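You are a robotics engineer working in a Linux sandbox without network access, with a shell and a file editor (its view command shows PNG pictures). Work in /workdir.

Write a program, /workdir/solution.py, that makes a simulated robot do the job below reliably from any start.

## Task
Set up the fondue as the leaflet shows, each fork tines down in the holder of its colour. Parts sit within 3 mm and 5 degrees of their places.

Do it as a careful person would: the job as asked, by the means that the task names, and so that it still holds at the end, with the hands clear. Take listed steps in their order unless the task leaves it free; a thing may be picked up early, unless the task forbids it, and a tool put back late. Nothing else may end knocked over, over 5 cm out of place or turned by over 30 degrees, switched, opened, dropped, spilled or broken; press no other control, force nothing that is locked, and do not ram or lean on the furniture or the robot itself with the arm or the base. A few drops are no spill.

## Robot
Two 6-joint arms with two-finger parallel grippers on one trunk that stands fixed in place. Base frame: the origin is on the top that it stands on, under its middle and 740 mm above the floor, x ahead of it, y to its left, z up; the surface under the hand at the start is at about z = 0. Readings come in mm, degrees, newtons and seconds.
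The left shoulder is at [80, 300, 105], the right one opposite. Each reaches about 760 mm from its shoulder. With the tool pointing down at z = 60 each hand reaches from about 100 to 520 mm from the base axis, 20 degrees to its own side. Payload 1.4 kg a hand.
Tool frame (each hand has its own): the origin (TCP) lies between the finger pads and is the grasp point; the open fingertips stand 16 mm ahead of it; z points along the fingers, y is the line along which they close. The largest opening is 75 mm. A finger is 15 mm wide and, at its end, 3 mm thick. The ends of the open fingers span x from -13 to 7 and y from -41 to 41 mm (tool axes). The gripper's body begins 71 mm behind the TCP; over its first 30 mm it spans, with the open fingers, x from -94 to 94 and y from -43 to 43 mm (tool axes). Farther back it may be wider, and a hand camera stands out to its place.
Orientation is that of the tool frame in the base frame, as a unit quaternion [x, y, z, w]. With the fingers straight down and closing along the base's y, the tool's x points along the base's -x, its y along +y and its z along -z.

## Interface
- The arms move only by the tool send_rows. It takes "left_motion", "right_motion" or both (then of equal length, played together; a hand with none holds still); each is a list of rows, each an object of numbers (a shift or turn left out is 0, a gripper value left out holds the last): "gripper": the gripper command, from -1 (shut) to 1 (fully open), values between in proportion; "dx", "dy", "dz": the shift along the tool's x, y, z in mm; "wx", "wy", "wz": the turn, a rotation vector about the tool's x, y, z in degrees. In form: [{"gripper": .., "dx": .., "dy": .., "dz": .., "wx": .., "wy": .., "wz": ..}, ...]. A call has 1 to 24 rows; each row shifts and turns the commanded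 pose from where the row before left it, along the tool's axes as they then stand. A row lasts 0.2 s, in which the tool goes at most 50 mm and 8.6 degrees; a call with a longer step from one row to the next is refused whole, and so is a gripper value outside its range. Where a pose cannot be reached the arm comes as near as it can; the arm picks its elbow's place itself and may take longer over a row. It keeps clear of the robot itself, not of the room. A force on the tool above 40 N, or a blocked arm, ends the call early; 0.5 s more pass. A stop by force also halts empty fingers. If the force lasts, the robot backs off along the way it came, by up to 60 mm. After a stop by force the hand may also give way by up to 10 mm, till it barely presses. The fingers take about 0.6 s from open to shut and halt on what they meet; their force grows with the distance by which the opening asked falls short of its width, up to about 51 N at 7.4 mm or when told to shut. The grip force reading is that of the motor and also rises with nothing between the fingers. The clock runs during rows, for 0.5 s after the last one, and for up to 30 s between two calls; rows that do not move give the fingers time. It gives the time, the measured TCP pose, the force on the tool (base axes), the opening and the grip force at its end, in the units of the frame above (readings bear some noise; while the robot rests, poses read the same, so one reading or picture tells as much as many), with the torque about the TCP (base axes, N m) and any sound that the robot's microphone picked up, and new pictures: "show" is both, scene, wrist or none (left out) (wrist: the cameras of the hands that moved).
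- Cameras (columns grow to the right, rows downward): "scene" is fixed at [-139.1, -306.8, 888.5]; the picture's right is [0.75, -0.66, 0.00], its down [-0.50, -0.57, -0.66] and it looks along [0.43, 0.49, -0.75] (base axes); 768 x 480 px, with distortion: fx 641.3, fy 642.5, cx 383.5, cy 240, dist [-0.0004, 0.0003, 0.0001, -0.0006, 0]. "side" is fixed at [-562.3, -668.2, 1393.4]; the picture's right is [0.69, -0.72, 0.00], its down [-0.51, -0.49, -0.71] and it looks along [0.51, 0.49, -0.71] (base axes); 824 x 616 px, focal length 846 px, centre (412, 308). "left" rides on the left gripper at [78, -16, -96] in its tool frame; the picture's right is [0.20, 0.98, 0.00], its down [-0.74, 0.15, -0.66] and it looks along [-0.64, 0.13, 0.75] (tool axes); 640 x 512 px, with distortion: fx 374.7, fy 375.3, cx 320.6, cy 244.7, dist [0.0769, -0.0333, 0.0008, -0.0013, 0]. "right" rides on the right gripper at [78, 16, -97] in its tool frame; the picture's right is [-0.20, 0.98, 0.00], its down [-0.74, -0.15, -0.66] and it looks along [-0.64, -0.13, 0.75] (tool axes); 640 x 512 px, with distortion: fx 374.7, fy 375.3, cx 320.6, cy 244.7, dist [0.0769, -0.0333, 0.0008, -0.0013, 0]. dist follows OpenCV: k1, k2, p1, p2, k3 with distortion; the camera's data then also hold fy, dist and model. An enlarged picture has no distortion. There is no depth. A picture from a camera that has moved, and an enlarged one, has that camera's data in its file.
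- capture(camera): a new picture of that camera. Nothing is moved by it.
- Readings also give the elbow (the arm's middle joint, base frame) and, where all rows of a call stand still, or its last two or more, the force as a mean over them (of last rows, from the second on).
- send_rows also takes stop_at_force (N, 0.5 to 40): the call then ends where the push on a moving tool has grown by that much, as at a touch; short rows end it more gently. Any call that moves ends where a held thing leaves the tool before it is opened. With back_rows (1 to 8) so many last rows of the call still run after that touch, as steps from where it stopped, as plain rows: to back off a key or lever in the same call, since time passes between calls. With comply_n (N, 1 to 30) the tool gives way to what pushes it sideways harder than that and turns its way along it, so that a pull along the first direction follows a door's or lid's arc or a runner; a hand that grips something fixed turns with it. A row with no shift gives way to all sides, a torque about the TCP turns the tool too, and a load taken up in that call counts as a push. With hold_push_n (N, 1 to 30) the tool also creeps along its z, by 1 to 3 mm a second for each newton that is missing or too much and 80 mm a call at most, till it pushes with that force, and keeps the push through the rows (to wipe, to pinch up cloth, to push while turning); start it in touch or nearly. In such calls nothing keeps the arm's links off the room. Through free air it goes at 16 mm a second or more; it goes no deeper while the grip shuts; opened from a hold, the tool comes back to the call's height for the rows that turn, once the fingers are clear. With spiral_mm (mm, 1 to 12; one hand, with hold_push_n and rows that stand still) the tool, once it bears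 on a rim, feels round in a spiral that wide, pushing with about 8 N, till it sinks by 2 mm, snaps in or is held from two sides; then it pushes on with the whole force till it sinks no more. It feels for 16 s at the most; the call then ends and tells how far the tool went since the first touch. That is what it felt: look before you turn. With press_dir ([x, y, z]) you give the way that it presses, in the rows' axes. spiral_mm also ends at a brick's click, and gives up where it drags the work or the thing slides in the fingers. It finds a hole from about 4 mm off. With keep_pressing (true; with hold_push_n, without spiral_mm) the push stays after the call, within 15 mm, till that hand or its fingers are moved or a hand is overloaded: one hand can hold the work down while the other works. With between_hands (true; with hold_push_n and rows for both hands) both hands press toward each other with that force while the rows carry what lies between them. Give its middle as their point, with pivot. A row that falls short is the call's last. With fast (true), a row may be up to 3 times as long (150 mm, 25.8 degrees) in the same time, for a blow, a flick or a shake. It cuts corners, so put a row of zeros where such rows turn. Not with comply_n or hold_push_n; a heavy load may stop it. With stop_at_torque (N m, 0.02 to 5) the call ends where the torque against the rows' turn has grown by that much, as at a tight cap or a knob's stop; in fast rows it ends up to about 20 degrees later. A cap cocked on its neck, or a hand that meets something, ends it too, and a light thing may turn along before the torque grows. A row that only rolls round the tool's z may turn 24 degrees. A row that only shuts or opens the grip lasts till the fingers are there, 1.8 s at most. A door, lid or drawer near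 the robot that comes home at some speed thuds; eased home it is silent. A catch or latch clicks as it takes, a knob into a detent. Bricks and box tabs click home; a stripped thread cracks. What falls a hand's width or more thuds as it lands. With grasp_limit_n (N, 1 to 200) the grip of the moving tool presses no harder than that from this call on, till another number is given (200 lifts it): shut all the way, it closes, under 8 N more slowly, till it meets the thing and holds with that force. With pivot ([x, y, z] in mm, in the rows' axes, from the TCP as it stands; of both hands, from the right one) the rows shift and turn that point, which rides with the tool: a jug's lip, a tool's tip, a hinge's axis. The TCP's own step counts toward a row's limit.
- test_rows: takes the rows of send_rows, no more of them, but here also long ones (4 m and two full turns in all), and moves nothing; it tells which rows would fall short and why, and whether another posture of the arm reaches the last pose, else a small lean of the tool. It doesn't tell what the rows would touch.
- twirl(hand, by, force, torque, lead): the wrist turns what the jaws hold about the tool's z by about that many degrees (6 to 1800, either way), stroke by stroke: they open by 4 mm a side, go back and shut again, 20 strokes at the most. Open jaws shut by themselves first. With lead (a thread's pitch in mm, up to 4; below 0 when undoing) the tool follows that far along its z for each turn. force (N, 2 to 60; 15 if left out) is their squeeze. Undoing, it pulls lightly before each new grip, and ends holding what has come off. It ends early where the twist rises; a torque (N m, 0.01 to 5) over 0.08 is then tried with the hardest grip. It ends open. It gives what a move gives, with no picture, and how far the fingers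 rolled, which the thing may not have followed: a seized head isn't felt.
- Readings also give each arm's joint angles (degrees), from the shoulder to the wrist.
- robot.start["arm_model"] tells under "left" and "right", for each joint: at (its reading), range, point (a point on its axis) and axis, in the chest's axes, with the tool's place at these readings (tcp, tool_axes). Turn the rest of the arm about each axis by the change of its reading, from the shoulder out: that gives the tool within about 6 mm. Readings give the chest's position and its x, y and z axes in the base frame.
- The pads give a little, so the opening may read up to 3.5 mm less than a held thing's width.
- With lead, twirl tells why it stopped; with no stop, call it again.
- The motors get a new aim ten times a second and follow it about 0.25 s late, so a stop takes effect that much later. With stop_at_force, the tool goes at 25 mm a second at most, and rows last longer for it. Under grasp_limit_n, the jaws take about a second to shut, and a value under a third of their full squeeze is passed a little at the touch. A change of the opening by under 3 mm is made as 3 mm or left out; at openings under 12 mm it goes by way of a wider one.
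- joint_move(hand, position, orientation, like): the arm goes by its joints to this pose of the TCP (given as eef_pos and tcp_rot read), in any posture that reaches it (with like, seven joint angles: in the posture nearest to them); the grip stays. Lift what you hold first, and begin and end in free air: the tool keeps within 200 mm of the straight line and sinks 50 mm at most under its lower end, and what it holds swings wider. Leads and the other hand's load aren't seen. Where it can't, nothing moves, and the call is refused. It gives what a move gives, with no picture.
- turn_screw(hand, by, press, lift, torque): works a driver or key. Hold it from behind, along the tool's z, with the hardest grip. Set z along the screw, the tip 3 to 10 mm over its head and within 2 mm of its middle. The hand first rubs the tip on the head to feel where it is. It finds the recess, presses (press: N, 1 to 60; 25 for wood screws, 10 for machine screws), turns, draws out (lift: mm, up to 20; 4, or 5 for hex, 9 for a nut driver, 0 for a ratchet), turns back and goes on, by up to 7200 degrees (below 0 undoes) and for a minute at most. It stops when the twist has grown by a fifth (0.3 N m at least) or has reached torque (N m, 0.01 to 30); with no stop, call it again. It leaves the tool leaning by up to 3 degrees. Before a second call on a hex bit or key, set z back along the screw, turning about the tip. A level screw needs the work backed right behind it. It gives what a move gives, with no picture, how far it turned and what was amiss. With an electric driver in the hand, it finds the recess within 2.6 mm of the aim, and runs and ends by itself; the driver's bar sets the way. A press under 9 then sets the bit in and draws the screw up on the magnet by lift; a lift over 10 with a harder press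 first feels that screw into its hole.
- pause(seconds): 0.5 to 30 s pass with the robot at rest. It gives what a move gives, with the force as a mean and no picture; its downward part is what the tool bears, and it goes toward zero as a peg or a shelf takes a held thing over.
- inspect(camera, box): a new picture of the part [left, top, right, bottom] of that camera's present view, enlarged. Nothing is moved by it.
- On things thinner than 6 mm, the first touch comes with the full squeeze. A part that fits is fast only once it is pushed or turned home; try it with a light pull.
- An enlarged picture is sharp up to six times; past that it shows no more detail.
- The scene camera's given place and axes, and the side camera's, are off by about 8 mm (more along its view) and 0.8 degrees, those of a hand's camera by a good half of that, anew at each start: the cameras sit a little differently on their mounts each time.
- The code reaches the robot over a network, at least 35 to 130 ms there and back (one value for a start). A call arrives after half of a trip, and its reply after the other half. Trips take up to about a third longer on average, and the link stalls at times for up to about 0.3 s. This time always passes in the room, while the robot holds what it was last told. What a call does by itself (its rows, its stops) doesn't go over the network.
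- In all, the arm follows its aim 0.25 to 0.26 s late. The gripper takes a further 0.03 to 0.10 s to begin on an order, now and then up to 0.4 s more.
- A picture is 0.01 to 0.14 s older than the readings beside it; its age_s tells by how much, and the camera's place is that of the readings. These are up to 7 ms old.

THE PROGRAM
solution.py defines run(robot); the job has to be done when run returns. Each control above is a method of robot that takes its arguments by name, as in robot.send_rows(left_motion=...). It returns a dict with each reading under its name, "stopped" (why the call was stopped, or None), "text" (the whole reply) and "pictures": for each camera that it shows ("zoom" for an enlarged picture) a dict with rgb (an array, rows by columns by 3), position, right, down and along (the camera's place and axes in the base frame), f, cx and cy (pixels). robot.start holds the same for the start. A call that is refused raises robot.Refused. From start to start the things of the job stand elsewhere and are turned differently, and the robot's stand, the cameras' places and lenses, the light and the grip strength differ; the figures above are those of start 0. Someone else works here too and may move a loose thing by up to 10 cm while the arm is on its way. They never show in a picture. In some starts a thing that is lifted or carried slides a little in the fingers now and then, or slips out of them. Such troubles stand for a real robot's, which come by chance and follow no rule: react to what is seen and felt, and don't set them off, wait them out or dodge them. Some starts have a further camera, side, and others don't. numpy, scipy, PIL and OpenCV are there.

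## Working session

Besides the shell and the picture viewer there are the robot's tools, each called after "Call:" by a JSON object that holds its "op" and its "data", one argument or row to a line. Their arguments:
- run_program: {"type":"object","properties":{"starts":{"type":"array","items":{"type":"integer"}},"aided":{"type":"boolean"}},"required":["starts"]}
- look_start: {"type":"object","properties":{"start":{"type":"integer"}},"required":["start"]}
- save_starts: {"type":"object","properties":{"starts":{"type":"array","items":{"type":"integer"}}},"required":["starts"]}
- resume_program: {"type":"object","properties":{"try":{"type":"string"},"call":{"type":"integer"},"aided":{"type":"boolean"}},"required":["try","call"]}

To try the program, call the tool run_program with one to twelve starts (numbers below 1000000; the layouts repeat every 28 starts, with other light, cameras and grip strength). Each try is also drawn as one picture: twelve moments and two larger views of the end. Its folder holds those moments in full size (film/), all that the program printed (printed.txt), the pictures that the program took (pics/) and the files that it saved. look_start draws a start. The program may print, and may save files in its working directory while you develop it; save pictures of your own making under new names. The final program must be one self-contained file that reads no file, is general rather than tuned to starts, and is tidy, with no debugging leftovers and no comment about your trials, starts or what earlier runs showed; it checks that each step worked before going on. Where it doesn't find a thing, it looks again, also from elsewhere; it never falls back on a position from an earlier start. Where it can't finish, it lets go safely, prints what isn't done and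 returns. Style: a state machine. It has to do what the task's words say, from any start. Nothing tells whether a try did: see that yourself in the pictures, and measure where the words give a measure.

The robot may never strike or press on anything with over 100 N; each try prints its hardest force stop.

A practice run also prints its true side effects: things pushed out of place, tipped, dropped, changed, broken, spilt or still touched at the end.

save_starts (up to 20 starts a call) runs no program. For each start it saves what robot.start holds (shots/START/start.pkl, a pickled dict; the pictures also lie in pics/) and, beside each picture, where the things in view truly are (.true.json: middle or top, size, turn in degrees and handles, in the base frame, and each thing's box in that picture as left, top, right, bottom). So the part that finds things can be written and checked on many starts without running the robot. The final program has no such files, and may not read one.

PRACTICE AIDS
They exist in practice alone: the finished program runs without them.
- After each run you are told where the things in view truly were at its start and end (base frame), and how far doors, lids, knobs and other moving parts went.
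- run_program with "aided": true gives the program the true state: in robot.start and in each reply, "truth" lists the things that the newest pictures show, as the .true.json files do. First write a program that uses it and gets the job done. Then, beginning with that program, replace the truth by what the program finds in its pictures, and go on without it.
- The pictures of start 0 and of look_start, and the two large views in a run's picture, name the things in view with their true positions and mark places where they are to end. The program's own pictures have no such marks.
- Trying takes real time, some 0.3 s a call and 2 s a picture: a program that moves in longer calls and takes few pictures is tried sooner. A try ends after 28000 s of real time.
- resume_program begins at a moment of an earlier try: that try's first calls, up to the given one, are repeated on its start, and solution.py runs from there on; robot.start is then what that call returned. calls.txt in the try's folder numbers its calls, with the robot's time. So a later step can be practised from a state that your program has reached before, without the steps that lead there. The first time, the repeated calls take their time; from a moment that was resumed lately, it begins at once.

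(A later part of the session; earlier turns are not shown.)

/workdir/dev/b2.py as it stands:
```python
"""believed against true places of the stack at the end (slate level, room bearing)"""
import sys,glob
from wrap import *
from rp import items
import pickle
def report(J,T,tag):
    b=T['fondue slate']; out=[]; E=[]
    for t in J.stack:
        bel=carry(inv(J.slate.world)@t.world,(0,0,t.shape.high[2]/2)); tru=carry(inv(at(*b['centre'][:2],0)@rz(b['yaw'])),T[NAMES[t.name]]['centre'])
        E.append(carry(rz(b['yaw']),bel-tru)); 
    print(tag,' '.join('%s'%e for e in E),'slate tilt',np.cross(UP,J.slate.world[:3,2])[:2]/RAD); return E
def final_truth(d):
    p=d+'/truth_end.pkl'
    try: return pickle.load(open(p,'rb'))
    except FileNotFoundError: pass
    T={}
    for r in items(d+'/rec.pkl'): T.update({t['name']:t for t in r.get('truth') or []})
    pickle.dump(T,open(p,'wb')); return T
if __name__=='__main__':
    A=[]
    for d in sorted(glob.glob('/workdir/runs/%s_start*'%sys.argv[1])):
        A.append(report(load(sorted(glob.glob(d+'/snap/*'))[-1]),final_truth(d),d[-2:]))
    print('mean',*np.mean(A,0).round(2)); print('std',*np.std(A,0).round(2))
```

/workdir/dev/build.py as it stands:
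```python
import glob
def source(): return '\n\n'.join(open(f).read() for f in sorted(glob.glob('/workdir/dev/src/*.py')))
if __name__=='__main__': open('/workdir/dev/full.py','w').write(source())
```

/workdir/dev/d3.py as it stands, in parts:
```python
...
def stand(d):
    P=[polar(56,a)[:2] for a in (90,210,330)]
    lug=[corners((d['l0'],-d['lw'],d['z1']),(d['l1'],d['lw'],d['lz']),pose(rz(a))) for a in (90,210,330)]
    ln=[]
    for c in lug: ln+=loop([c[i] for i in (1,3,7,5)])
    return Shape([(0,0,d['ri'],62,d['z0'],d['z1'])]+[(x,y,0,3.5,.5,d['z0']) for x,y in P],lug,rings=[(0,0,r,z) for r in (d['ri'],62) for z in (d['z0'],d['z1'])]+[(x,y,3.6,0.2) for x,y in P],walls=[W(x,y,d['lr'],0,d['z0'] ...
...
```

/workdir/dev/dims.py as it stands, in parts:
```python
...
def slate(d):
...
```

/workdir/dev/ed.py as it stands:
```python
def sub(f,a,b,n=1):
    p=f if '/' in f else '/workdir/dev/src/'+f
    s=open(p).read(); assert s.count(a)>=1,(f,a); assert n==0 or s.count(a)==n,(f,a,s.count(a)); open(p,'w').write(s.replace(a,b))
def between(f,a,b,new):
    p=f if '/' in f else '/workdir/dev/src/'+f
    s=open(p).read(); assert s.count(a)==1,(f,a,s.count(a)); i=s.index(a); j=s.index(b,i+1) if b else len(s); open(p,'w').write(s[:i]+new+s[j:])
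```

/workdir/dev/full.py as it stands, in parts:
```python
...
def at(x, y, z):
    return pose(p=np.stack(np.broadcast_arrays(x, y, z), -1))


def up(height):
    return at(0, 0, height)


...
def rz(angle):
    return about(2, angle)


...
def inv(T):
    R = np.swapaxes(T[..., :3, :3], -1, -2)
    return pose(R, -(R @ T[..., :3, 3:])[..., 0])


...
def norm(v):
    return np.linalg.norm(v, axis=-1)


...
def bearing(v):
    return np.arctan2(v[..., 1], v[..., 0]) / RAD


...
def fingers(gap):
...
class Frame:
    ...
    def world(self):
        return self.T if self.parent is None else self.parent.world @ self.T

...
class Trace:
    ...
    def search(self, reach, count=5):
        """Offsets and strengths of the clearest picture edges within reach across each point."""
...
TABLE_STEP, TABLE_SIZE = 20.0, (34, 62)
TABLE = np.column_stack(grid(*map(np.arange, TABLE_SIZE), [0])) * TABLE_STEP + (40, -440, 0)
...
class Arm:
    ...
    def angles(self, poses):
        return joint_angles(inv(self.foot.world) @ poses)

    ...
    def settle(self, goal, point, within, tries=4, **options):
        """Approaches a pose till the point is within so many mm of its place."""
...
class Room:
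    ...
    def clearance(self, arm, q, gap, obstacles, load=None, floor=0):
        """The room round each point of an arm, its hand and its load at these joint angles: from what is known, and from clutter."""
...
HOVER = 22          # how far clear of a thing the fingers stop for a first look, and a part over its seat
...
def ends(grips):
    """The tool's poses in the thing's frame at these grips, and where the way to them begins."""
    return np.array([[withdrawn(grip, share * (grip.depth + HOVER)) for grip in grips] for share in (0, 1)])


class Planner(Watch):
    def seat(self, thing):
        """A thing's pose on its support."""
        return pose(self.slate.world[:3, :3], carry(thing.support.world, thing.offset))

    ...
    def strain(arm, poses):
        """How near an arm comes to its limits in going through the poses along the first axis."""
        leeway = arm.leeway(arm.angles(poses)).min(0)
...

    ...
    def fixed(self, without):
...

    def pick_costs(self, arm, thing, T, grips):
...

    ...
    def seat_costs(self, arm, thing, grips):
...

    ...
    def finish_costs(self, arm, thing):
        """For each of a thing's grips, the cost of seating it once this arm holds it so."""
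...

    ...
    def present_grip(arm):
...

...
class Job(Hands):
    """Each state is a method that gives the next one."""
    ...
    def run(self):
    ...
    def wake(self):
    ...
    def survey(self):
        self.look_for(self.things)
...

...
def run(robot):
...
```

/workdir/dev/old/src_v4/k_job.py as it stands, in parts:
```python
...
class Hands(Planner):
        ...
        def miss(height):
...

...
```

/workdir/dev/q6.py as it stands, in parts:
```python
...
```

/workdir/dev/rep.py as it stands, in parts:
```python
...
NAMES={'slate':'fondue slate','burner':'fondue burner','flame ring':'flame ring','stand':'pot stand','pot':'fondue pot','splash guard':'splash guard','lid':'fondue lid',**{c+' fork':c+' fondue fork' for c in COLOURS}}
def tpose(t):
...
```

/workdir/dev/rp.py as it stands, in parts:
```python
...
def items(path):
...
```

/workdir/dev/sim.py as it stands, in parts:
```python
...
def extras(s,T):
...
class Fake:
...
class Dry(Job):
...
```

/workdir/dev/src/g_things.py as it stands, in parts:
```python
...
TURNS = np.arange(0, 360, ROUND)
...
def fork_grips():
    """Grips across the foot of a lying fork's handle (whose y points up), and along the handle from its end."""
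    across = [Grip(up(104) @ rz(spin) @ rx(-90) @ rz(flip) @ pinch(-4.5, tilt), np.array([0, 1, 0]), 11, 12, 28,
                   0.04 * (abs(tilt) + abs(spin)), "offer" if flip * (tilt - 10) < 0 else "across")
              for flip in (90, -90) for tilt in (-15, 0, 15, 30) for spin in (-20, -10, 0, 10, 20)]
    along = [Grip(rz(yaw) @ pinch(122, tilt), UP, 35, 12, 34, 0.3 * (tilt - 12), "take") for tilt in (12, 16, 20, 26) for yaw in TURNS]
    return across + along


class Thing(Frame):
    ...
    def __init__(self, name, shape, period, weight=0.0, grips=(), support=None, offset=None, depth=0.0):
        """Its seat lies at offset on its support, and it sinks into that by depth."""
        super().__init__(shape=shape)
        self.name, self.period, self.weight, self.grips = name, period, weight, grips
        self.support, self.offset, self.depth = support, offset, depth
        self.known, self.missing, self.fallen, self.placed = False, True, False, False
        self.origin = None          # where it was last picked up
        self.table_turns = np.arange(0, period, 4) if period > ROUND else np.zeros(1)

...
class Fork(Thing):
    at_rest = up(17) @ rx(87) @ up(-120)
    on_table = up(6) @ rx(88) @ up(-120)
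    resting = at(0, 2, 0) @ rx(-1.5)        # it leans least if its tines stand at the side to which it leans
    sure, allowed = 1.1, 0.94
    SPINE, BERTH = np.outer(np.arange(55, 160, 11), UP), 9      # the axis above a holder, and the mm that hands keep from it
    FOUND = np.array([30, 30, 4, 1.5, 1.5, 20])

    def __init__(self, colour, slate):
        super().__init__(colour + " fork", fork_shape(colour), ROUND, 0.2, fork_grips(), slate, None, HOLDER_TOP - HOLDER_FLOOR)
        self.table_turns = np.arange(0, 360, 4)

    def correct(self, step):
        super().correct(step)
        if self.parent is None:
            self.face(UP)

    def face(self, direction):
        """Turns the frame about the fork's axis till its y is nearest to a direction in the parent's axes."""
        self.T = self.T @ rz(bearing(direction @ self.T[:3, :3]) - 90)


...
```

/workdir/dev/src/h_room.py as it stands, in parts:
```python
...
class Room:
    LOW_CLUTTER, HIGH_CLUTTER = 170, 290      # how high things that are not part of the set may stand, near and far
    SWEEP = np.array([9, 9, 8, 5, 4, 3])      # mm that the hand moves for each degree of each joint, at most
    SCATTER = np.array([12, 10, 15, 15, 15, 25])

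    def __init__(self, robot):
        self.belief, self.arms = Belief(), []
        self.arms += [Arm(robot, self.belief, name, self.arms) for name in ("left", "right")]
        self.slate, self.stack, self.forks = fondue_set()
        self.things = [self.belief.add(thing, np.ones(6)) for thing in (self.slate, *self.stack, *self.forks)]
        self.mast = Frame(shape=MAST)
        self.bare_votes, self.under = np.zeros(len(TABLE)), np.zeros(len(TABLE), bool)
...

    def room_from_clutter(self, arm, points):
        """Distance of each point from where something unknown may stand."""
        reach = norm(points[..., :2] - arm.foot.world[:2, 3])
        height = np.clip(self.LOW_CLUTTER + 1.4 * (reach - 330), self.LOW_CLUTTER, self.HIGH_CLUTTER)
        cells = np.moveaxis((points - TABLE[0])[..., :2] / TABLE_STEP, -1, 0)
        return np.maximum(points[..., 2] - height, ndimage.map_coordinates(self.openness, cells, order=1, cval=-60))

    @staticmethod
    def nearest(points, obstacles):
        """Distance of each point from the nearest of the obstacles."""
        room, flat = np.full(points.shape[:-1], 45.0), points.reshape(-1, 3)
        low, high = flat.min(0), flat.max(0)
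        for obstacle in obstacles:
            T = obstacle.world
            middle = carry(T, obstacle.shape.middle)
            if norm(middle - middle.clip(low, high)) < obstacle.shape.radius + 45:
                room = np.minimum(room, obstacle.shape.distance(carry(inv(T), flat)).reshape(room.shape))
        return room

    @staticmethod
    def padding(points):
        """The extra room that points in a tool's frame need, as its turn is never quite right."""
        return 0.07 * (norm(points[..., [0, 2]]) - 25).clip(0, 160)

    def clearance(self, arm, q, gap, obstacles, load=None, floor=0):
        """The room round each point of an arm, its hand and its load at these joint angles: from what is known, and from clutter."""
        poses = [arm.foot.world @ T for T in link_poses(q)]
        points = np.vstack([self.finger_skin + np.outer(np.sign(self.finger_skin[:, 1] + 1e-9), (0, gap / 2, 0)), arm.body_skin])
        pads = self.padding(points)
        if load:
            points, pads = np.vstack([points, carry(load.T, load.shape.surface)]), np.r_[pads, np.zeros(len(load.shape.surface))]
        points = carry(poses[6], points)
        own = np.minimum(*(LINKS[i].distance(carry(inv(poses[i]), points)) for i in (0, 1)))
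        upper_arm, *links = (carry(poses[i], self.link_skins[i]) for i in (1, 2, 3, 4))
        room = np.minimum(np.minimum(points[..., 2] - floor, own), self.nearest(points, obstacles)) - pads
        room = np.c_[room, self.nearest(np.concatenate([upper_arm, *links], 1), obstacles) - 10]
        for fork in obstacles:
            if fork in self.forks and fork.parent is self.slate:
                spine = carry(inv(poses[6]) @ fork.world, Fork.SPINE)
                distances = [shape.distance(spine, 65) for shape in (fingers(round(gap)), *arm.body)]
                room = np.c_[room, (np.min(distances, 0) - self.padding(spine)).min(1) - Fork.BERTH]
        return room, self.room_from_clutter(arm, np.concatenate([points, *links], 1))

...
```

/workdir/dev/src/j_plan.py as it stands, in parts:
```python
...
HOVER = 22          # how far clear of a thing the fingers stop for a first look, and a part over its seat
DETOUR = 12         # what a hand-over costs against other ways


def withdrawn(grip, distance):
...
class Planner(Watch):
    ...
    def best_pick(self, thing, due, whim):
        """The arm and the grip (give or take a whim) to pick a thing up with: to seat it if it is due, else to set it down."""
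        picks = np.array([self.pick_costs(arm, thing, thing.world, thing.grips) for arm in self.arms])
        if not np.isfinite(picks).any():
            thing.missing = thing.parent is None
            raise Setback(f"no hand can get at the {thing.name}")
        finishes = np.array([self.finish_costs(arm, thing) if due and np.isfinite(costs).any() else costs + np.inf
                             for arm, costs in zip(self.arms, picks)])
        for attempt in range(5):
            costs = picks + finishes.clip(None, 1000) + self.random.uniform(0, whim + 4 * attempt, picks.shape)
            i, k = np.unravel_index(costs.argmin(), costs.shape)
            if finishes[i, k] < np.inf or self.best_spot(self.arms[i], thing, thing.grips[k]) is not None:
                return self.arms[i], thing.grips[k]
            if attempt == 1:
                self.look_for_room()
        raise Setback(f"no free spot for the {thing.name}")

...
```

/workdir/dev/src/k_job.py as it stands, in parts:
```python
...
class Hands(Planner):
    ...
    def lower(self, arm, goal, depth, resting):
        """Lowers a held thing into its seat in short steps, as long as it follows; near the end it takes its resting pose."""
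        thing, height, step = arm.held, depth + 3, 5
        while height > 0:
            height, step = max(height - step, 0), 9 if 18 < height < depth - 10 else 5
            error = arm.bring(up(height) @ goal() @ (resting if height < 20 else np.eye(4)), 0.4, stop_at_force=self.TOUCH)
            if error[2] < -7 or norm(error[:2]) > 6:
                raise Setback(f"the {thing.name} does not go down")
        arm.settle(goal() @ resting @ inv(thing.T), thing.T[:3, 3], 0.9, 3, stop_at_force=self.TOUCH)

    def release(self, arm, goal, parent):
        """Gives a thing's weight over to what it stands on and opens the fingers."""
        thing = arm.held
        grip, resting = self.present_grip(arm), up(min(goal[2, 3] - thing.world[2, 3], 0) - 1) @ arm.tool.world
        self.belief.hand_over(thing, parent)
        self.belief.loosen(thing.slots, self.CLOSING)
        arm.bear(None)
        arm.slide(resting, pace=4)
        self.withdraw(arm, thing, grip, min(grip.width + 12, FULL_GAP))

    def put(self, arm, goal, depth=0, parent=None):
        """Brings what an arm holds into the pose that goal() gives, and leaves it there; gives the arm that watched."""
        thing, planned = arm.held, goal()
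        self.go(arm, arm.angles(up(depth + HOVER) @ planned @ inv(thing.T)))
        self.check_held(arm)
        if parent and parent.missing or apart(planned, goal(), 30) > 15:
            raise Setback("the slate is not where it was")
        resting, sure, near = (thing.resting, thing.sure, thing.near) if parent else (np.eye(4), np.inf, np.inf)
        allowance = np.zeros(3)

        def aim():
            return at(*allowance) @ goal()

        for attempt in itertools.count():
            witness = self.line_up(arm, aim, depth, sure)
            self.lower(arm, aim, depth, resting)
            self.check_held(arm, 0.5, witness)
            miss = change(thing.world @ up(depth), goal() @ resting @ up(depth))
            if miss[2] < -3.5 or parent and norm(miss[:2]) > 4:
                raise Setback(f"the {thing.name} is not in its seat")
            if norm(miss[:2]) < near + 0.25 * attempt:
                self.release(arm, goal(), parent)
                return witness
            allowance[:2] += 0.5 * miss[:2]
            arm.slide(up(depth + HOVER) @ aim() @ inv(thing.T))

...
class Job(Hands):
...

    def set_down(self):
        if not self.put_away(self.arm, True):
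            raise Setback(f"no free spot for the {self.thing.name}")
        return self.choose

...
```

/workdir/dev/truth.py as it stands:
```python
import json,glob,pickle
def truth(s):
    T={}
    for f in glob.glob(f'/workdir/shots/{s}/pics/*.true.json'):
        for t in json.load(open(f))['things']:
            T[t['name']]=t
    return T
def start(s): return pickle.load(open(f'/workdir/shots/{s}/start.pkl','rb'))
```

View /workdir/view/a.png

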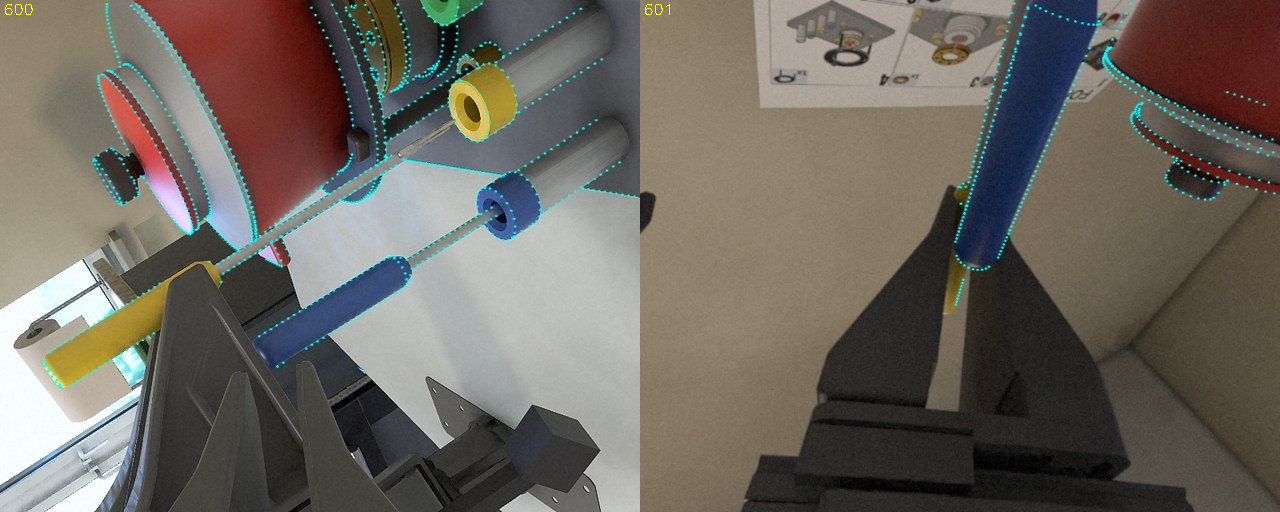

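```bash
cd /workdir/dev; cat > /tmp/e5.py <<'E'
import sys; sys.path.insert(0,'/workdir/dev')
from ed import *
f='h_room.py'
sub(f,"(fingers(round(gap)), *arm.body)]","(fingers(0), fingers(round(gap)), *arm.body)]")
sub(f,"""    LOW_CLUTTER, HIGH_CLUTTER = 170, 290      # how high things that are not part of the set may stand, near and far
""","""    LOW_CLUTTER, HIGH_CLUTTER = 170, 290      # how high things that are not part of the set may stand, near and far
    FLAT_CLUTTER = 13                         # how high the forks' rest is, which may lie wherever the table isn't bare
""")
between(f,"    def room_from_clutter(","    @staticmethod\n    def nearest",'''    @staticmethod
    def mapped(values, points, outside):
        """Reads a map of the table under these points."""
        cells = np.moveaxis((points - TABLE[0])[..., :2] / TABLE_STEP, -1, 0)
        return ndimage.map_coordinates(values.reshape(TABLE_SIZE), cells, float, order=1, cval=outside)

    def room_from_clutter(self, arm, points):
        """Distance of each point from where something unknown may stand."""
        reach = norm(points[..., :2] - arm.foot.world[:2, 3])
        height = np.clip(self.LOW_CLUTTER + 1.4 * (reach - 330), self.LOW_CLUTTER, self.HIGH_CLUTTER)
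        return np.maximum(points[..., 2] - height, self.mapped(self.openness, points, -60))

''')
sub(f,"""        upper_arm, *links =""","""        floor = np.maximum(floor, np.where(pads > 4, self.FLAT_CLUTTER * self.mapped(~self.bare, points, 1), floor))
        upper_arm, *links =""")
f='g_things.py'
sub(f,"UP), 9      #","UP), 10     #")
f='k_job.py'
sub(f,"""        arm.settle(goal() @ resting @ inv(thing.T), thing.T[:3, 3], 0.9, 3, stop_at_force=self.TOUCH)
""","""        if error[2] > -3:
            arm.settle(goal() @ resting @ inv(thing.T), thing.T[:3, 3], 0.9, 3, stop_at_force=self.TOUCH)
""")
sub(f,"if miss[2] < -3.5 or parent","if miss[2] < -max(3.5, depth / 6) or parent")
sub(f,"up(min(goal[2, 3] - thing.world[2, 3], 0) - 1)","up(np.clip(goal[2, 3] - thing.world[2, 3], -2, 0) - 1)")
E
python /tmp/e5.py; python build.py; python q6.py; export OMP_NUM_THREADS=1 OPENBLAS_NUM_THREADS=1; (time (printf '%s\n' 9 13 17 21 2 6 | xargs -P2 -n1 python sim.py)) 2>&1 | cut -c1-420
```

```text
58 y/a 18 c6 | g/t -1 c4 | w/a 12 c3
62 y/a 12 c2 | g/t 6 c4 | w/a 11 c3
64 y/a 4 c4 | g/a 6 c3 | w/a 7 c4
65 y/a -11 cinf FAIL | y/a -12 cinf FAIL | y/a -12 cinf FAIL | y/a -12 cinf FAIL | y/a -14 cinf | g/t 6 c4 | w/a 6 cinf FAIL
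68 y/a 6 c5 | g/a 5 c5 | w/a 5 c5
69 y/a -12 cinf FAIL | y/a -12 cinf FAIL | y/a -12 cinf FAIL | y/a -13 cinf FAIL | y/a -13 cinf FAIL | y/a -13 cinf FAIL | y/a -14 cinf FAIL
70 y/a 15 c5 | g/t -0 c6 | w/t -1 c18
71 y/a 8 c3 | g/a 1 c6 | w/a 0 cinf FAIL | w/a -1 cinf
73 y/a -12 cinf FAIL | y/a -11 cinf FAIL | y/a -13 cinf FAIL | y/a -13 cinf FAIL | y/a -13 cinf FAIL | y/a -13 cinf FAIL | y/a -11 cinf FAIL
75 y/a -12 cinf | g/t 13 c3 | w/t 3 c12
76 y/a 5 c3 | g/a 4 c4 FAIL | g/a 4 c4 | w/a -5 c40
77 y/a -17 cinf FAIL | y/a -17 cinf FAIL | y/a -17 cinf FAIL | y/a -16 cinf FAIL | y/a -16 cinf FAIL | y/a -16 cinf FAIL | y/a -16 cinf FAIL
The fondue is set up.
13 bur:L19 fla:L19 sta:L19 pot:L40 [0.69 1.4s] w30/261 spl:R19 (219,120) spl:L30 lid:L40 blu:R26 yel:R28 gre:R32 whi:R10 >:L83 | 290 1790 105 23s route 8 max 1 [(1, 19), (2, 13), (3, 8), (4, 3)] {'mill': (10, 'r1', [19, -19, 106, 70, 24, -83], 'survey', ['look_for', 'explore', 'park'])}
The fondue is set up.
9 bur:L20 fla:L19 sta:L29 pot:L50 [0.57 2.1s] w35/271 spl:R19 (219,40) spl:L30 lid:L40 blu:R12 yel:R20 >:L92 gre:L20 (230,169) gre:R16 whi:L20 (230,49) whi:R16 | 322 1897 118 27s route 9 max 1 [(1, 18), (2, 21), (3, 5), (4, 1)] {'leafF': (-18, 'l0', [-27, 57, 39, 34, 6, -3], 'pot', ['grasp', 'go', 'swing'])}
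The fondue is set up.
17 bur:L10 fla:L19 sta:L29 pot:L50 [0.60 1.1s] w32/250 spl:R19 (240,0) spl:L30 lid:L40 blu:R28 yel:R15 gre:R23 whi:R20 >:L68 | 281 1627 102 16s route 5 max 0 [(1, 16), (2, 16), (3, 6)] {'leafF': (-13, 'l0', [-33, 50, 61, 22, -21, -27], 'pot', ['grasp'])}
The fondue is set up.
21 bur:L19 fla:L19 sta:L19 pot:R50 [0.44 0.8s] w57/225 spl:R19 (219,-19) spl:L30 lid:L40 blu:R11 yel:R20 >:L99 gre:R20 >:L71 whi:L20 | 297 1721 110 22s route 8 max 1 [(1, 20), (2, 15), (3, 6), (4, 2)] {}
The fondue is set up.
2 bur:L40 fla:L19 sta:L19 pot:R50 [0.46 0.2s] w59/255 spl:R29 (280,40) spl:L29 lid:L40 blu:R20 >:L85 yel:L23 gre:R20 >:L76 whi:L23 | 298 1771 108 22s route 9 max 2 [(1, 17), (2, 16), (3, 10)] {'rest': (14, 'r0', [32, 49, 59, 52, 47, 71], 'pot', ['grasp', 'settle', 'approach'])}
The fondue is set up.
6 bur:L20 fla:L10 sta:L19 pot:R50 [1.28 0.1s] w25/350 spl:R40 (200,80) spl:L30 lid:L29 blu:L23 yel:L23 gre:R20 >:L97 whi:L23 | 278 1632 102 25s route 11 max 2 [(1, 11), (2, 19), (3, 7)] {}

real	1m16.323s
user	2m18.752s
sys	0m0.914s
```

```bash
cd /workdir/dev; python - <<'E'
import pickle,glob
from b2 import final_truth
for s in (65,73,69):
    T=final_truth('/workdir/runs/015_start%d'%s)
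    print(s,[(k,v['centre'],v.get('size'),v.get('yaw')) for k,v in T.items() if 'leaf' in k])
from truth import truth
for s in (9,17): print(s,truth(s)['fondue pot']['centre'])
E
grep -h "grasp .* pot" /workdir/runs/015_start{65,73}/log.txt | head -8; ls /workdir/runs/015_start65 /workdir/runs/015_start65/film
```

```text
65 [('leaflet', [694.0, 232.0, 133.0], [420.0, 193.0, 265.0], -109.0)]
73 [('leaflet', [694.0, 232.0, 133.0], [420.0, 193.0, 265.0], -109.0)]
69 [('leaflet', [394.0, -496.0, 133.0], [420.0, 193.0, 265.0], -109.0)]
9 [602.0, -59.0, 28.0]
17 [602.0, -53.0, 28.0]
 214   325  grasp left pot top tilt 50 at [549.7 -72.3  51.2] q [-34.6  47.4  67.3  17.4  15.   20.6]
 265   399  grasp left pot top tilt 21 at [416.6 309.9 131.7] q [  4.3   9.1  94.1  56.8   1.5 -13.9]
 222   310  grasp left pot top tilt 50 at [567.6 -88.8  51.1] q [-34.4  56.6  51.6  24.5  17.1  23.2]
 293   404  grasp left pot top tilt 31 at [415.2 269.8 131.8] q [ -7.4   1.8 104.9  46.5 -14.6 -38.5]
 358   474  grasp left pot top tilt 41 at [441.  280.1 132.5] q [ -1.1  -1.6 112.7  28.9   2.7  -6.5]
/workdir/runs/015_start65:
calls.txt
events.pkl
film
film.png
full_used.py
log.txt
ov
pics
printed.txt
rec.pkl
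snap
solution.py
truth_end.pkl

/workdir/runs/015_start65/film:
00_0s.png
01_43s.png
02_93s.png
03_140s.png
04_222s.png
05_312s.png
06_491s.png
07_671s.png
08_825s.png
09_964s.png
10_1193s.png
11_1389s.png
```

View /workdir/runs/015_start65/film/05_312s.png

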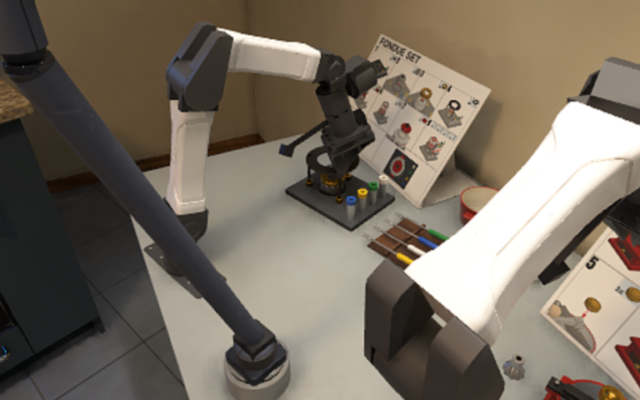

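```bash
cd /workdir/dev; cat > q9.py <<'E'
from sim import *
import sim
class D(Dry):
    def best_pick(s,thing,due,whim):
        arm,g=super().best_pick(thing,due,whim); k=[id(x) for x in thing.grips].index(id(g))
        p=[s.pick_costs(a,thing,thing.world,thing.grips) for a in s.arms]; f=s.finish_costs(arm,thing)[k]
        T=thing.world@ends([g])[:,0]; cl=s.clearance(arm,arm.angles(T),g.opening,[])[1].min()
        s.story.append('{%.0f+%.0f min%.0f c%.0f}'%(p[s.arms.index(arm)][k],f,np.min(p),cl)); return arm,g
    def best_outlook(s,*a): return Job.best_outlook(s,*a)
for s in map(int,sys.argv[1:]):
    T=truth(s)
    for o in (s+28,s-28):
        if 0<=o<40: T={**truth(o),**T}
    if any(n not in T for n in NAMES.values()): continue
    R=Fake(start(s)); J=D(R); R.job=J; R.X=extras(s,T); J.looks=0; J.story=[]; J.truth={t:tpose(T[NAMES[t.name]]) for t in J.things}
    J.run(); S=J.story; import re
    out=[S[i]+S[i+1] for i in range(len(S)-1) if S[i][0]=='{' and (float(re.search(r'c(-?\d+)',S[i]).group(1))<10 or sum(float(x) for x in S[i][1:].split()[0].split('+') if x!='inf')>40)]
    print(s,len([x for x in S if x[0]=='{']),' '.join(out),{k:v[:2]+v[3:4] for k,v in R.worst.items() if v[0]<10},flush=True)
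E
export OMP_NUM_THREADS=1 OPENBLAS_NUM_THREADS=1; seq 0 27 | xargs -P2 -n7 python q9.py 2>&1 | grep -v "is set up" | sort -n | cut -c1-330
```

```text
0 11 {62+1 min7 c-31}pot:L50 {'leafF': (5, 'l0', 'pot')}
1 10  {}
2 11 {6+20 min4 c-2}gre:R20 {}
3 12 {31+2 min16 c-11}lid:L40 {}
4 12 {58+1 min6 c-30}pot:L50 {'leafF': (5, 'l0', 'pot')}
5 10 {17+3 min17 c-48}bur:L10 {'leafF': (1, 'l0', 'stand')}
6 11 {16+3 min16 c-23}fla:L10 {7+inf min7 c3}spl:R40 {6+19 min3 c3}gre:R20 {}
7 11 {9+2 min9 c2}fla:L40 {24+2 min21 c-13}lid:L40 {'mill': (3, 'r1', 'survey')}
8 11  {'mill': (4, 'r1', 'survey')}
9 13 {157+1 min6 c-50}pot:L50 {'leafF': (-18, 'l0', 'pot')}
10 10  {}
11 11 {8+2 min5 c9}spl:L39 {'mill': (8, 'r1', 'splas')}
12 11 {22+2 min6 c-21}pot:L50 {}
13 11  {}
14 11 {3+40 min3 c90}whi:R20 {'mill': (9, 'r1', 'splas')}
15 11 {22+4 min22 c-45}bur:L10 {111+1 min7 c-42}pot:L50 {8+inf min8 c8}spl:R29 {'leafF': (-13, 'l0', 'pot')}
16 11 {46+1 min6 c-27}pot:L50 {'leafF': (9, 'l0', 'pot')}
17 11 {31+3 min31 c-48}bur:L10 {110+1 min7 c-42}pot:L50 {'leafF': (-13, 'l0', 'pot')}
18 11  {}
19 12 {7+22 min3 c-6}gre:R20 {'mill': (5, 'r1', 'survey')}
20 11 {19+2 min19 c-9}fla:L40 {'mill': (5, 'r1', 'survey')}
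21 11 {7+20 min4 c-9}gre:R20 {}
22 10 {20+3 min20 c-44}fla:L10 {4+20 min3 c9}gre:R20 {'mill': (4, 'r1', 'survey')}
23 10 {8+2 min8 c-3}lid:L40 {16+3 min3 c-18}gre:R15 {'mill': (5, 'r1', 'survey')}
24 11 {13+inf min13 c2}spl:R9 {}
25 10 {12+21 min4 c-15}gre:R20 {}
26 11 {7+inf min7 c9}spl:R9 {8+2 min6 c8}spl:L40 {8+20 min4 c-11}gre:R20 {}
27 13 {14+4 min14 c-32}fla:L10 {}
```

```bash
cd /workdir/dev; python - <<'E'
from ed import *
f='j_plan.py'
sub(f,"costs = picks + finishes.clip(None, 1000) +","costs = picks + finishes.clip(None, FERRY * (1 + attempt ** 3)) +")
sub(f,"DETOUR = 12         # what a hand-over costs against other ways\n","DETOUR = 12         # what a hand-over costs against other ways\nFERRY = 36          # what it costs to set a thing down on the way\n")
E
python build.py; export OMP_NUM_THREADS=1 OPENBLAS_NUM_THREADS=1; printf '%s\n' 0 4 9 15 16 17 14 2| xargs -P2 -n1 python sim.py 2>&1 | grep -v "is set up" | cut -c1-420
```

```text
4 bur:L20 fla:L19 sta:L19 pot:R40 (199,20) pot:L20 [0.62 1.2s] w56/248 spl:R19 (219,140) spl:L30 lid:L40 blu:R12 yel:R20 >:L72 gre:R15 (210,-90) gre:R16 whi:R12 (295,-160) whi:R16 | 327 1824 126 20s route 5 max 0 [(1, 20), (2, 19), (3, 6)] {'rest': (13, 'l0', [-60, 41, 77, 25, 14, 18], 'lid', ['grasp', 'settle', 'approach'])}
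0 bur:L20 fla:L19 sta:L19 pot:R40 (219,120) pot:L20 [0.61 1.1s] w60/244 spl:R29 (219,120) spl:L30 lid:L29 blu:R23 yel:R12 gre:R23 whi:R20 >:L73 | 297 1776 112 21s route 6 max 2 [(1, 19), (2, 16), (3, 7)] {}
15 bur:L10 fla:L20 sta:L29 pot:R40 (239,140) pot:L20 [0.74 1.2s] w19/247 spl:R29 (220,120) spl:L30 lid:L40 blu:R11 yel:R11 gre:R11 whi:R15 | 288 1619 104 20s route 6 max 1 [(1, 13), (2, 17), (3, 6), (4, 1)] {}
9 bur:L20 fla:L19 sta:L29 pot:R40 (219,60) pot:L20 [0.62 1.5s] w56/248 spl:R19 (219,40) spl:L30 lid:L40 blu:R12 yel:R20 >:L89 gre:R26 (219,-44) gre:R16 whi:L20 (230,109) whi:R16 | 347 2069 129 27s route 8 max 1 [(1, 24), (2, 24), (3, 5), (4, 1)] {}
16 bur:L20 fla:L20 sta:L19 pot:R40 (199,40) pot:L20 [0.70 1.8s] w55/289 spl:R19 (219,140) spl:L30 lid:L40 blu:R15 yel:R15 gre:R15 whi:R15 | 288 1603 104 24s route 7 max 1 [(1, 15), (2, 18), (3, 5), (4, 1)] {}
17 bur:L10 fla:L19 sta:L29 pot:R40 (239,20) pot:L20 [0.59 1.3s] w60/262 spl:R19 (240,-39) spl:L30 lid:L40 blu:R28 yel:R15 gre:R23 whi:R20 >:L86 | 302 1799 110 21s route 6 max 1 [(1, 18), (2, 17), (3, 5), (4, 2)] {}
14 bur:L19 fla:L19 sta:L19 pot:L40 [0.68 1.3s] w24/243 spl:R19 (199,20) spl:L30 lid:L40 blu:R26 yel:R28 gre:R20 >:L60 whi:R15 (275,-140) whi:R13 | 304 1868 110 24s route 9 max 2 [(1, 16), (2, 14), (3, 11)] {'mill': (9, 'r1', [14, 40, 69, 52, 3, 8], 'splas', ['grasp', 'settle', 'approach'])}
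2 bur:L40 fla:L19 sta:L19 pot:R50 [0.46 0.2s] w59/255 spl:R29 (280,40) spl:L29 lid:L40 blu:R20 >:L85 yel:L23 gre:R20 >:L76 whi:L23 | 298 1771 108 23s route 10 max 2 [(1, 17), (2, 16), (3, 10)] {'rest': (14, 'r0', [32, 49, 59, 52, 47, 71], 'pot', ['grasp', 'settle', 'approach'])}
```

```bash
cd /workdir/dev; cat > q10.py <<'E'
from sim import *
import sim
class D(Dry):
    def best_outlook(s,*a): return Job.best_outlook(s,*a)
    def best_seating(s,arm,w):
        c=s.seat_costs(arm,arm.held,[s.present_grip(arm)]).min()
        if c<np.inf: s.story.append('=%.0f'%c)
        return super().best_seating(arm,w)
mode=sys.argv[1]
for s in map(int,sys.argv[2:]):
    T=truth(s)
    for o in (s+28,s-28):
        if 0<=o<40: T={**truth(o),**T}
    R=Fake(start(s)); J=D(R); R.job=J; R.X=extras(s,T); J.looks=0; J.story=[]; J.truth={t:tpose(T[NAMES[t.name]]) for t in J.things}
    J.wake(); J.survey()
    for t in J.stack: t.T=at(*t.place); t.parent=J.slate; t.placed=True
    p={'base':(0,0,0),'right':(60,-300,0),'mid':(30,-150,0)}.get(mode)
    if p: J.forks.sort(key=lambda f:-norm(J.seat(f)[:3,3]-p))
    J.awake=True; st=J.choose
    J.wake=lambda:J.choose; J.run()
    print(s,' '.join(x for x in J.story if x[0]!='w' or x[1]=='h'),flush=True)
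E
export OMP_NUM_THREADS=1 OPENBLAS_NUM_THREADS=1; (python q10.py base $(seq 0 27) > /tmp/base.txt & python q10.py right $(seq 0 27) > /tmp/right.txt; wait) 2>&1 | tail -3; for m in base right; do echo $m ferries $(grep -o '(' /tmp/$m.txt | wc -l) handovers $(grep -o '>' /tmp/$m.txt | wc -l) setbacks $(grep -c Setback /tmp/$m.txt); done; grep -v "set up" /tmp/right.txt | cut -c1-150
```

```text
base ferries 14 handovers 44 setbacks 0
right ferries 14 handovers 44 setbacks 0
0 whi:R10 >:L84 =3 gre:R15 =3 yel:R20 >:L90 =5 blu:R15 =3
1 blu:L15 =4 yel:L11 =4 gre:L23 =5 whi:L15 =5
2 whi:L23 =6 gre:R20 >:L66 =3 yel:L23 =3 blu:R20 >:L81 =4
3 whi:L18 (199,121) whi:L16 =2 gre:R15 =2 yel:R10 >:L65 =8 blu:R15 =9
4 whi:L23 =2 gre:R20 >:L87 =4 yel:R10 >:L71 =6 blu:L20 (219,-4) blu:R16 =12
5 whi:R10 >:L96 =4 gre:R10 >:L89 =3 yel:R10 >:L87 =3 blu:R10 >:L71 =3
6 blu:L23 =3 yel:L23 =3 gre:R20 >:L53 =3 whi:L23 =3
7 blu:R11 =1 yel:R23 =1 gre:R11 =1 whi:R15 =2
8 whi:R15 =13 gre:R26 =3 yel:R28 =3 blu:R15 =4
9 whi:L23 =2 gre:R20 >:L66 =4 yel:L20 (224,100) yel:R16 =3 blu:L20 (224,40) blu:R16 =12
10 whi:L15 =2 gre:L15 =4 yel:L12 =4 blu:L28 =19
11 whi:R2 >:L51 =5 gre:R10 >:L96 =5 yel:R10 >:L71 =4 blu:R10 >:L64 =4
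12 whi:R26 =3 gre:R28 =3 yel:R15 =4 blu:R23 =4
13 whi:L23 =4 gre:R28 =4 yel:R32 =20 blu:R10 >:L77 =17
14 whi:L23 =3 gre:R28 =12 yel:R10 >:L102 =6 blu:R15 (184,20) blu:R16 =23
15 whi:R11 =1 gre:R11 =2 yel:R15 =3 blu:R15 =14
16 whi:R15 =1 gre:R15 =2 yel:R15 =3 blu:R15 =13
17 whi:R10 >:L62 =3 gre:R15 =4 yel:R23 =7 blu:R20 >:L90 =10
18 blu:R10 >:L71 =3 yel:R10 >:L63 =3 gre:R20 >:L75 =3 whi:R23 =8
19 whi:L23 =3 gre:R28 =16 yel:R20 >:L89 =6 blu:L20 (224,100) blu:R16 =26
20 whi:R15 =1 gre:R11 =2 yel:R23 =5 blu:L20 (209,199) blu:L10 (209,179) blu:L10 (200,138) blu:L10 (220,138) blu:L10 (209,159) blu:L10 (210,139) blu:R3
21 whi:R10 >:L84 =5 gre:R20 >:L70 =4 yel:R20 >:L73 =3 blu:R20 >:L98 =3
22 whi:R10 >:L96 =4 gre:R20 >:L91 =3 yel:R10 >:L92 =3 blu:R10 >:L81 =3
23 whi:L23 =3 gre:R28 =11 yel:R10 >:L89 =6 blu:R15 (190,89) blu:R16 =24
24 blu:R20 >:L75 =3 yel:R20 >:L67 =3 gre:R11 =3 whi:R11 =2
25 whi:R20 >:L62 =10 gre:R20 >:L73 =6 yel:R20 >:L88 =4 blu:L20 =6
26 whi:L23 =4 gre:R20 >:L72 =4 yel:L23 =4 blu:R20 >:L79 =6
27 whi:L23 =2 gre:R10 >:L103 =4 yel:R10 >:L64 =12 blu:L20 (199,150) blu:R23 =8
```

```bash
cd /workdir/dev; python - <<'E'
from ed import *
f='j_plan.py'
sub(f,"finishes.clip(None, FERRY * (1 + attempt ** 3))","finishes.clip(None, FERRY * (1 + (attempt + thing.ferried) ** 3))")
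sub('g_things.py',"""        self.origin = None          # where it was last picked up
""","""        self.origin, self.ferried = None, 0         # where it was last picked up, and how often it was set down on the way
""")
sub('k_job.py',"""    def set_down(self):
""","""    def set_down(self):
        self.thing.ferried += 1
""")
E
python build.py; sed -i "s/    if p: J.forks.sort(key=lambda f:-norm(J.seat(f)\[:3,3\]-p))/    if p: J.forks.sort(key=lambda f:-norm(J.seat(f)[:3,3]-p))\n    if mode=='near': J.forks.sort(key=lambda f:norm(J.seat(f)[:3,3]))\n    if mode=='inner': J.forks.sort(key=lambda f:abs(f.offset[1]))/" q10.py
export OMP_NUM_THREADS=1 OPENBLAS_NUM_THREADS=1; (python q10.py near $(seq 0 27) > /tmp/near.txt & python q10.py same $(seq 0 27) > /tmp/same.txt; wait) 2>&1 | tail -3; for m in near same base; do echo $m ferries $(grep -o '(' /tmp/$m.txt | wc -l) handovers $(grep -o '>' /tmp/$m.txt | wc -l) setbacks $(grep -c Setback /tmp/$m.txt) cost $(grep -o '=[0-9]*' /tmp/$m.txt | tr -d = | paste -sd+ | bc) high $(grep -o '=[0-9][0-9]' /tmp/$m.txt | wc -l); done; grep -v "set up" /tmp/near.txt | cut -c1-150
```

```text
near ferries 13 handovers 33 setbacks 0 cost high 19
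same ferries 10 handovers 35 setbacks 0 cost high 19
base ferries 14 handovers 44 setbacks 0 cost high 18
0 blu:R23 =4 yel:R12 =9 gre:R23 =2 whi:R20 >:L84 =13
1 whi:L15 =4 gre:L15 =5 yel:L23 =4 blu:L15 =5
2 blu:R20 >:L75 =3 yel:L23 =7 gre:R20 >:L91 =4 whi:L23 =3
3 blu:R12 =4 yel:R10 >:L70 =6 gre:R15 =2 whi:L18 (224,160) whi:R16 =14
4 blu:R12 =4 yel:R20 >:L79 =6 gre:R20 >:L61 =6 whi:R12 (190,-30) whi:R16 =13
5 blu:R26 =10 yel:L23 =4 gre:R20 >:L92 =4 whi:R10 >:L87 =3
6 whi:L23 =3 gre:R20 >:L87 =3 yel:L23 =4 blu:L23 =4
7 whi:R28 (190,-10) whi:R13 =1 gre:R11 =1 yel:R23 =1 blu:R11 =1
8 blu:R28 =3 yel:R26 =3 gre:R28 =3 whi:R15 =4
9 blu:R12 =4 yel:R20 >:L71 =6 gre:R26 (210,49) gre:R16 =3 whi:L20 (224,180) whi:R16 =12
10 blu:L15 =2 yel:L15 =4 gre:L23 =5 whi:L15 =22
11 blu:R11 =1 yel:R2 >:L70 =4 gre:R10 >:L73 =4 whi:R10 >:L71 =4
12 blu:R26 =3 yel:R28 =3 gre:R32 =3 whi:R23 =4
13 blu:R26 =3 yel:R28 =4 gre:R32 =20 whi:R10 >:L92 =18
14 blu:R26 =4 yel:R28 =12 gre:R20 >:L63 =6 whi:R15 (199,-64) whi:R23 =20
15 blu:R11 =1 yel:R11 =2 gre:R11 =3 whi:R15 =15
16 blu:R15 =1 yel:R11 =2 gre:R15 =3 whi:R15 =13
17 blu:R28 =3 yel:R15 =4 gre:R23 =7 whi:R20 >:L66 =10
18 whi:R23 (179,-161) whi:L27 =2 gre:R10 >:L69 =3 yel:R10 >:L71 =3 blu:R23 =8
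19 blu:R26 =4 yel:R28 =16 gre:R20 >:L71 =6 whi:L20 (190,129) whi:R16 =25
20 blu:R26 =4 yel:R23 =3 gre:R15 =4 whi:L20 (219,-24) whi:R16 =24
21 blu:R11 =1 yel:R20 >:L84 =4 gre:R20 >:L89 =3 whi:R20 >:L71 =3
22 blu:R15 =1 yel:R20 >:L71 =3 gre:R20 >:L75 =3 whi:R10 >:L93 =3
23 blu:R26 =4 yel:R28 =12 gre:R15 =4 whi:R15 (529,-229) whi:R16 =27
24 whi:R11 (310,-140) whi:L27 =3 gre:R20 >:L70 =3 yel:R11 =3 blu:R11 =2
25 blu:R15 =1 yel:R20 >:L47 =6 gre:R20 >:L75 =5 whi:R20 >:L81 =4
26 blu:R20 >:L75 =4 yel:R20 >:L63 =4 gre:R20 >:L93 =4 whi:L23 =3
27 blu:R12 =4 yel:R10 >:L88 =6 gre:L20 (219,190) gre:R23 =3 whi:L20 (224,140) whi:R16 =11bash: bc: command not found
bash: bc: command not found
bash: bc: command not found
```

```bash
cd /workdir/dev; python - <<'E'
from ed import *
sub('g_things.py',"0.3 * (tilt - 12), \"take\") for tilt in (12, 16, 20, 26)","0.25 * (tilt - 12), \"take\") for tilt in (12, 16, 20, 26, 34, 42)")
E
python build.py; export OMP_NUM_THREADS=1 OPENBLAS_NUM_THREADS=1; (python q10.py same $(seq 0 13) > /tmp/a.txt & python q10.py same $(seq 14 27) > /tmp/b.txt; wait) 2>&1 | tail -3; cat /tmp/a.txt /tmp/b.txt | grep -v "set up" | cut -c1-150
```

```text
0 blu:R23 =4 yel:R12 =9 gre:R23 =2 whi:R20 >:L56 =13
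1 blu:L15 =4 yel:L11 =4 gre:L23 =5 whi:L15 =5
2 blu:R20 >:L64 =3 yel:L23 =7 gre:R20 >:L63 =4 whi:L23 =3
3 blu:R12 =4 yel:R10 >:L63 =6 gre:R15 =3 whi:L18 (224,180) whi:R16 =14
4 blu:R12 =4 yel:R20 >:L75 =6 gre:R15 (199,-84) gre:R16 =3 whi:R12 (190,-50) whi:R16 =12
5 blu:R26 =10 yel:L23 =4 gre:R20 >:L65 =4 whi:R10 >:L54 =3
6 blu:L23 =3 yel:L23 =3 gre:R20 >:L77 =3 whi:L23 =3
7 blu:R11 =1 yel:R23 =1 gre:R11 =1 whi:R15 =2
8 blu:R28 =3 yel:R26 =3 gre:R28 =3 whi:R15 =4
9 blu:R12 =4 yel:R20 >:L92 =6 gre:L20 (224,40) gre:R16 =3 whi:L20 (230,129) whi:R16 =12
10 blu:L15 =2 yel:L15 =4 gre:L23 =5 whi:L15 =22
11 blu:R11 =1 yel:R2 >:L96 =4 gre:R10 >:L56 =4 whi:R10 >:L82 =4
12 blu:R26 =3 yel:R28 =3 gre:R32 =4 whi:R23 =4
13 blu:R26 =3 yel:R28 =4 gre:R32 =20 whi:R10 >:L90 =17
14 blu:R26 =4 yel:R28 =12 gre:R20 >:L58 =6 whi:R15 (289,-169) whi:R13 =15
15 blu:R11 =1 yel:R11 =2 gre:R11 =3 whi:R15 =15
16 blu:R15 =1 yel:R11 =2 gre:R15 =3 whi:R15 =13
17 blu:R28 =3 yel:R15 =4 gre:R23 =7 whi:R20 >:L95 =9
18 blu:R10 >:L71 =3 yel:R10 >:L85 =3 gre:R20 >:L92 =3 whi:R23 =8
19 blu:R26 =4 yel:R28 =16 gre:R20 >:L97 =5 whi:L20 (210,149) whi:R16 =26
20 blu:R26 =4 yel:R23 =3 gre:R15 =4 whi:L20 (204,39) whi:R16 =24
21 blu:R11 =1 yel:R20 >:L86 =4 gre:R20 >:L68 =3 whi:R20 >:L65 =3
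22 blu:R15 =1 yel:R20 >:L92 =3 gre:R20 >:L84 =3 whi:R10 >:L93 =3
23 blu:R26 =4 yel:R28 =12 gre:R15 =3 whi:R15 (529,-209) whi:R16 =26
24 blu:R20 >:L64 =3 yel:R20 >:L75 =3 gre:R11 =3 whi:R11 =2
25 blu:R15 =1 yel:R20 >:L95 =3 gre:R20 >:L70 =2 whi:L20 =6
26 blu:R20 >:L64 =4 yel:R20 >:L58 =4 gre:R20 >:L55 =4 whi:L23 =3
27 blu:R12 =4 yel:R10 >:L65 =6 gre:R20 >:L69 =9 whi:L20 (264,-139) whi:R16 =13
```

```bash
cd /workdir/dev; python - <<'E'
from ed import *
sub('g_things.py',"0.25 * (tilt - 12), \"take\") for tilt in (12, 16, 20, 26, 34, 42)","0.3 * (tilt - 12), \"take\") for tilt in (12, 16, 20, 26)")
E
python build.py; cat > q11.py <<'E'
from sim import *
for s in map(int,sys.argv[1:]):
    T=truth(s)
    for o in (s+28,s-28):
        if 0<=o<40: T={**truth(o),**T}
    R=Fake(start(s)); J=Dry(R); R.job=J; R.X=extras(s,T); J.looks=0; J.story=[]; J.truth={t:tpose(T[NAMES[t.name]]) for t in J.things}
    J.wake(); J.survey()
    for t in J.stack+J.forks[:3]: t.T=at(*t.place); t.parent=J.slate; t.placed=True
    f=J.forks[3]; print(s,'seat',J.seat(f)[:3,3].round(),'slate yaw %.0f'%bearing(J.slate.world[:3,0]))
    for arm in J.arms:
      for kind in('take','across'):
        G=[g for g in f.grips if (g.kind=='take')==(kind=='take')]; G=G[::24] if kind=='take' else G
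        goals=J.seat(f)@rz(TURNS); held,left=goals[:,None]@ends(G)[:,None]; P=np.array([held,left,up(f.depth+HOVER)@held])
        st=J.strain(arm,P); c=J.seat_costs(arm,f,G); ok=np.isfinite(st)
        print('  ',arm.name,kind,'reach',ok.sum(),'free',np.isfinite(c).sum(),'best %.0f'%c.min(),end=' ')
        if ok.any():
            i,k=np.unravel_index((c if np.isfinite(c).any() else st).argmin(),c.shape); room,cl=J.clearance(arm,arm.angles(P[:,i,k]),24,J.fixed(f),floor=-1.5)
            print('strain %.1f'%st[i,k],'room',room.min(1).round(),'spines',room[:,-3:].min(1).round(),'clutter',cl.min(1).round(),(20-cl).clip(0,60).sum()*.02//1,'leaflet',J.clearance(arm,arm.angles(P[:,i,k]),24,[R.X['leafF']],floor=-99)[0].min().round(),end='')
        print()
E
python q11.py 4 9 19 20 13
```

```text
4 seat [504. 145.  14.] slate yaw -90
   left take reach 0 free 0 best inf 
   left across reach 100 free 0 best inf strain 0.9 room [-20. -26.  -6.] spines [-20. -26.  -6.] clutter [36. 55. 36.] 0.0 leaflet 23.0
   right take reach 0 free 0 best inf 
   right across reach 104 free 12 best 7 strain 0.8 room [ 3. 17. 13.] spines [ 3. 17. 13.] clutter [-7.  2. -7.] 3.0 leaflet 23.0
9 seat [504. 145.  14.] slate yaw -90
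   left take reach 0 free 0 best inf 
   left across reach 100 free 0 best inf strain 0.9 room [-20. -26.  -6.] spines [-20. -26.  -6.] clutter [36. 55. 36.] 0.0 leaflet 23.0
   right take reach 0 free 0 best inf 
   right across reach 104 free 12 best 7 strain 0.8 room [ 3. 17. 13.] spines [ 3. 17. 13.] clutter [-7.  2. -7.] 3.0 leaflet 23.0
19 seat [454. 145.  14.] slate yaw -90
   left take reach 4 free 3 best 21 strain 4.3 room [ 3. 27. 34.] spines [ 3. 27. 34.] clutter [-22.  -4.   7.] 15.0 leaflet 35.0
   left across reach 100 free 0 best inf strain 1.1 room [-20. -26.  -6.] spines [-20. -26.  -6.] clutter [27. 45. 27.] 0.0 leaflet 23.0
   right take reach 0 free 0 best inf 
   right across reach 81 free 15 best 15 strain 0.7 room [ 0. 10. 14.] spines [ 0. 10. 14.] clutter [-11.   5. -11.] 8.0 leaflet 23.0
20 seat [454. 145.  14.] slate yaw -90
   left take reach 4 free 3 best 21 strain 4.3 room [ 3. 27. 34.] spines [ 3. 27. 34.] clutter [-22.  -4.   7.] 15.0 leaflet 35.0
   left across reach 100 free 0 best inf strain 1.1 room [-20. -26.  -6.] spines [-20. -26.  -6.] clutter [27. 45. 27.] 0.0 leaflet 23.0
   right take reach 0 free 0 best inf 
   right across reach 81 free 15 best 15 strain 0.7 room [ 0. 10. 14.] spines [ 0. 10. 14.] clutter [-11.   9. -11.] 7.0 leaflet 23.0
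13 seat [451. 133.  14.] slate yaw -89
   left take reach 4 free 3 best 17 strain 4.5 room [ 3. 27. 34.] spines [ 3. 27. 34.] clutter [-20.  -3.   8.] 10.0 leaflet 35.0
   left across reach 102 free 0 best inf strain 1.1 room [-11.  -9. -10.] spines [-3. 18. 14.] clutter [25. 37. 25.] 0.0 leaflet 23.0
   right take reach 0 free 0 best inf 
   right across reach 83 free 18 best 4 strain 0.7 room [ 6.  7. 12.] spines [ 6.  7. 12.] clutter [-0. 16. -0.] 1.0 leaflet 23.0
```

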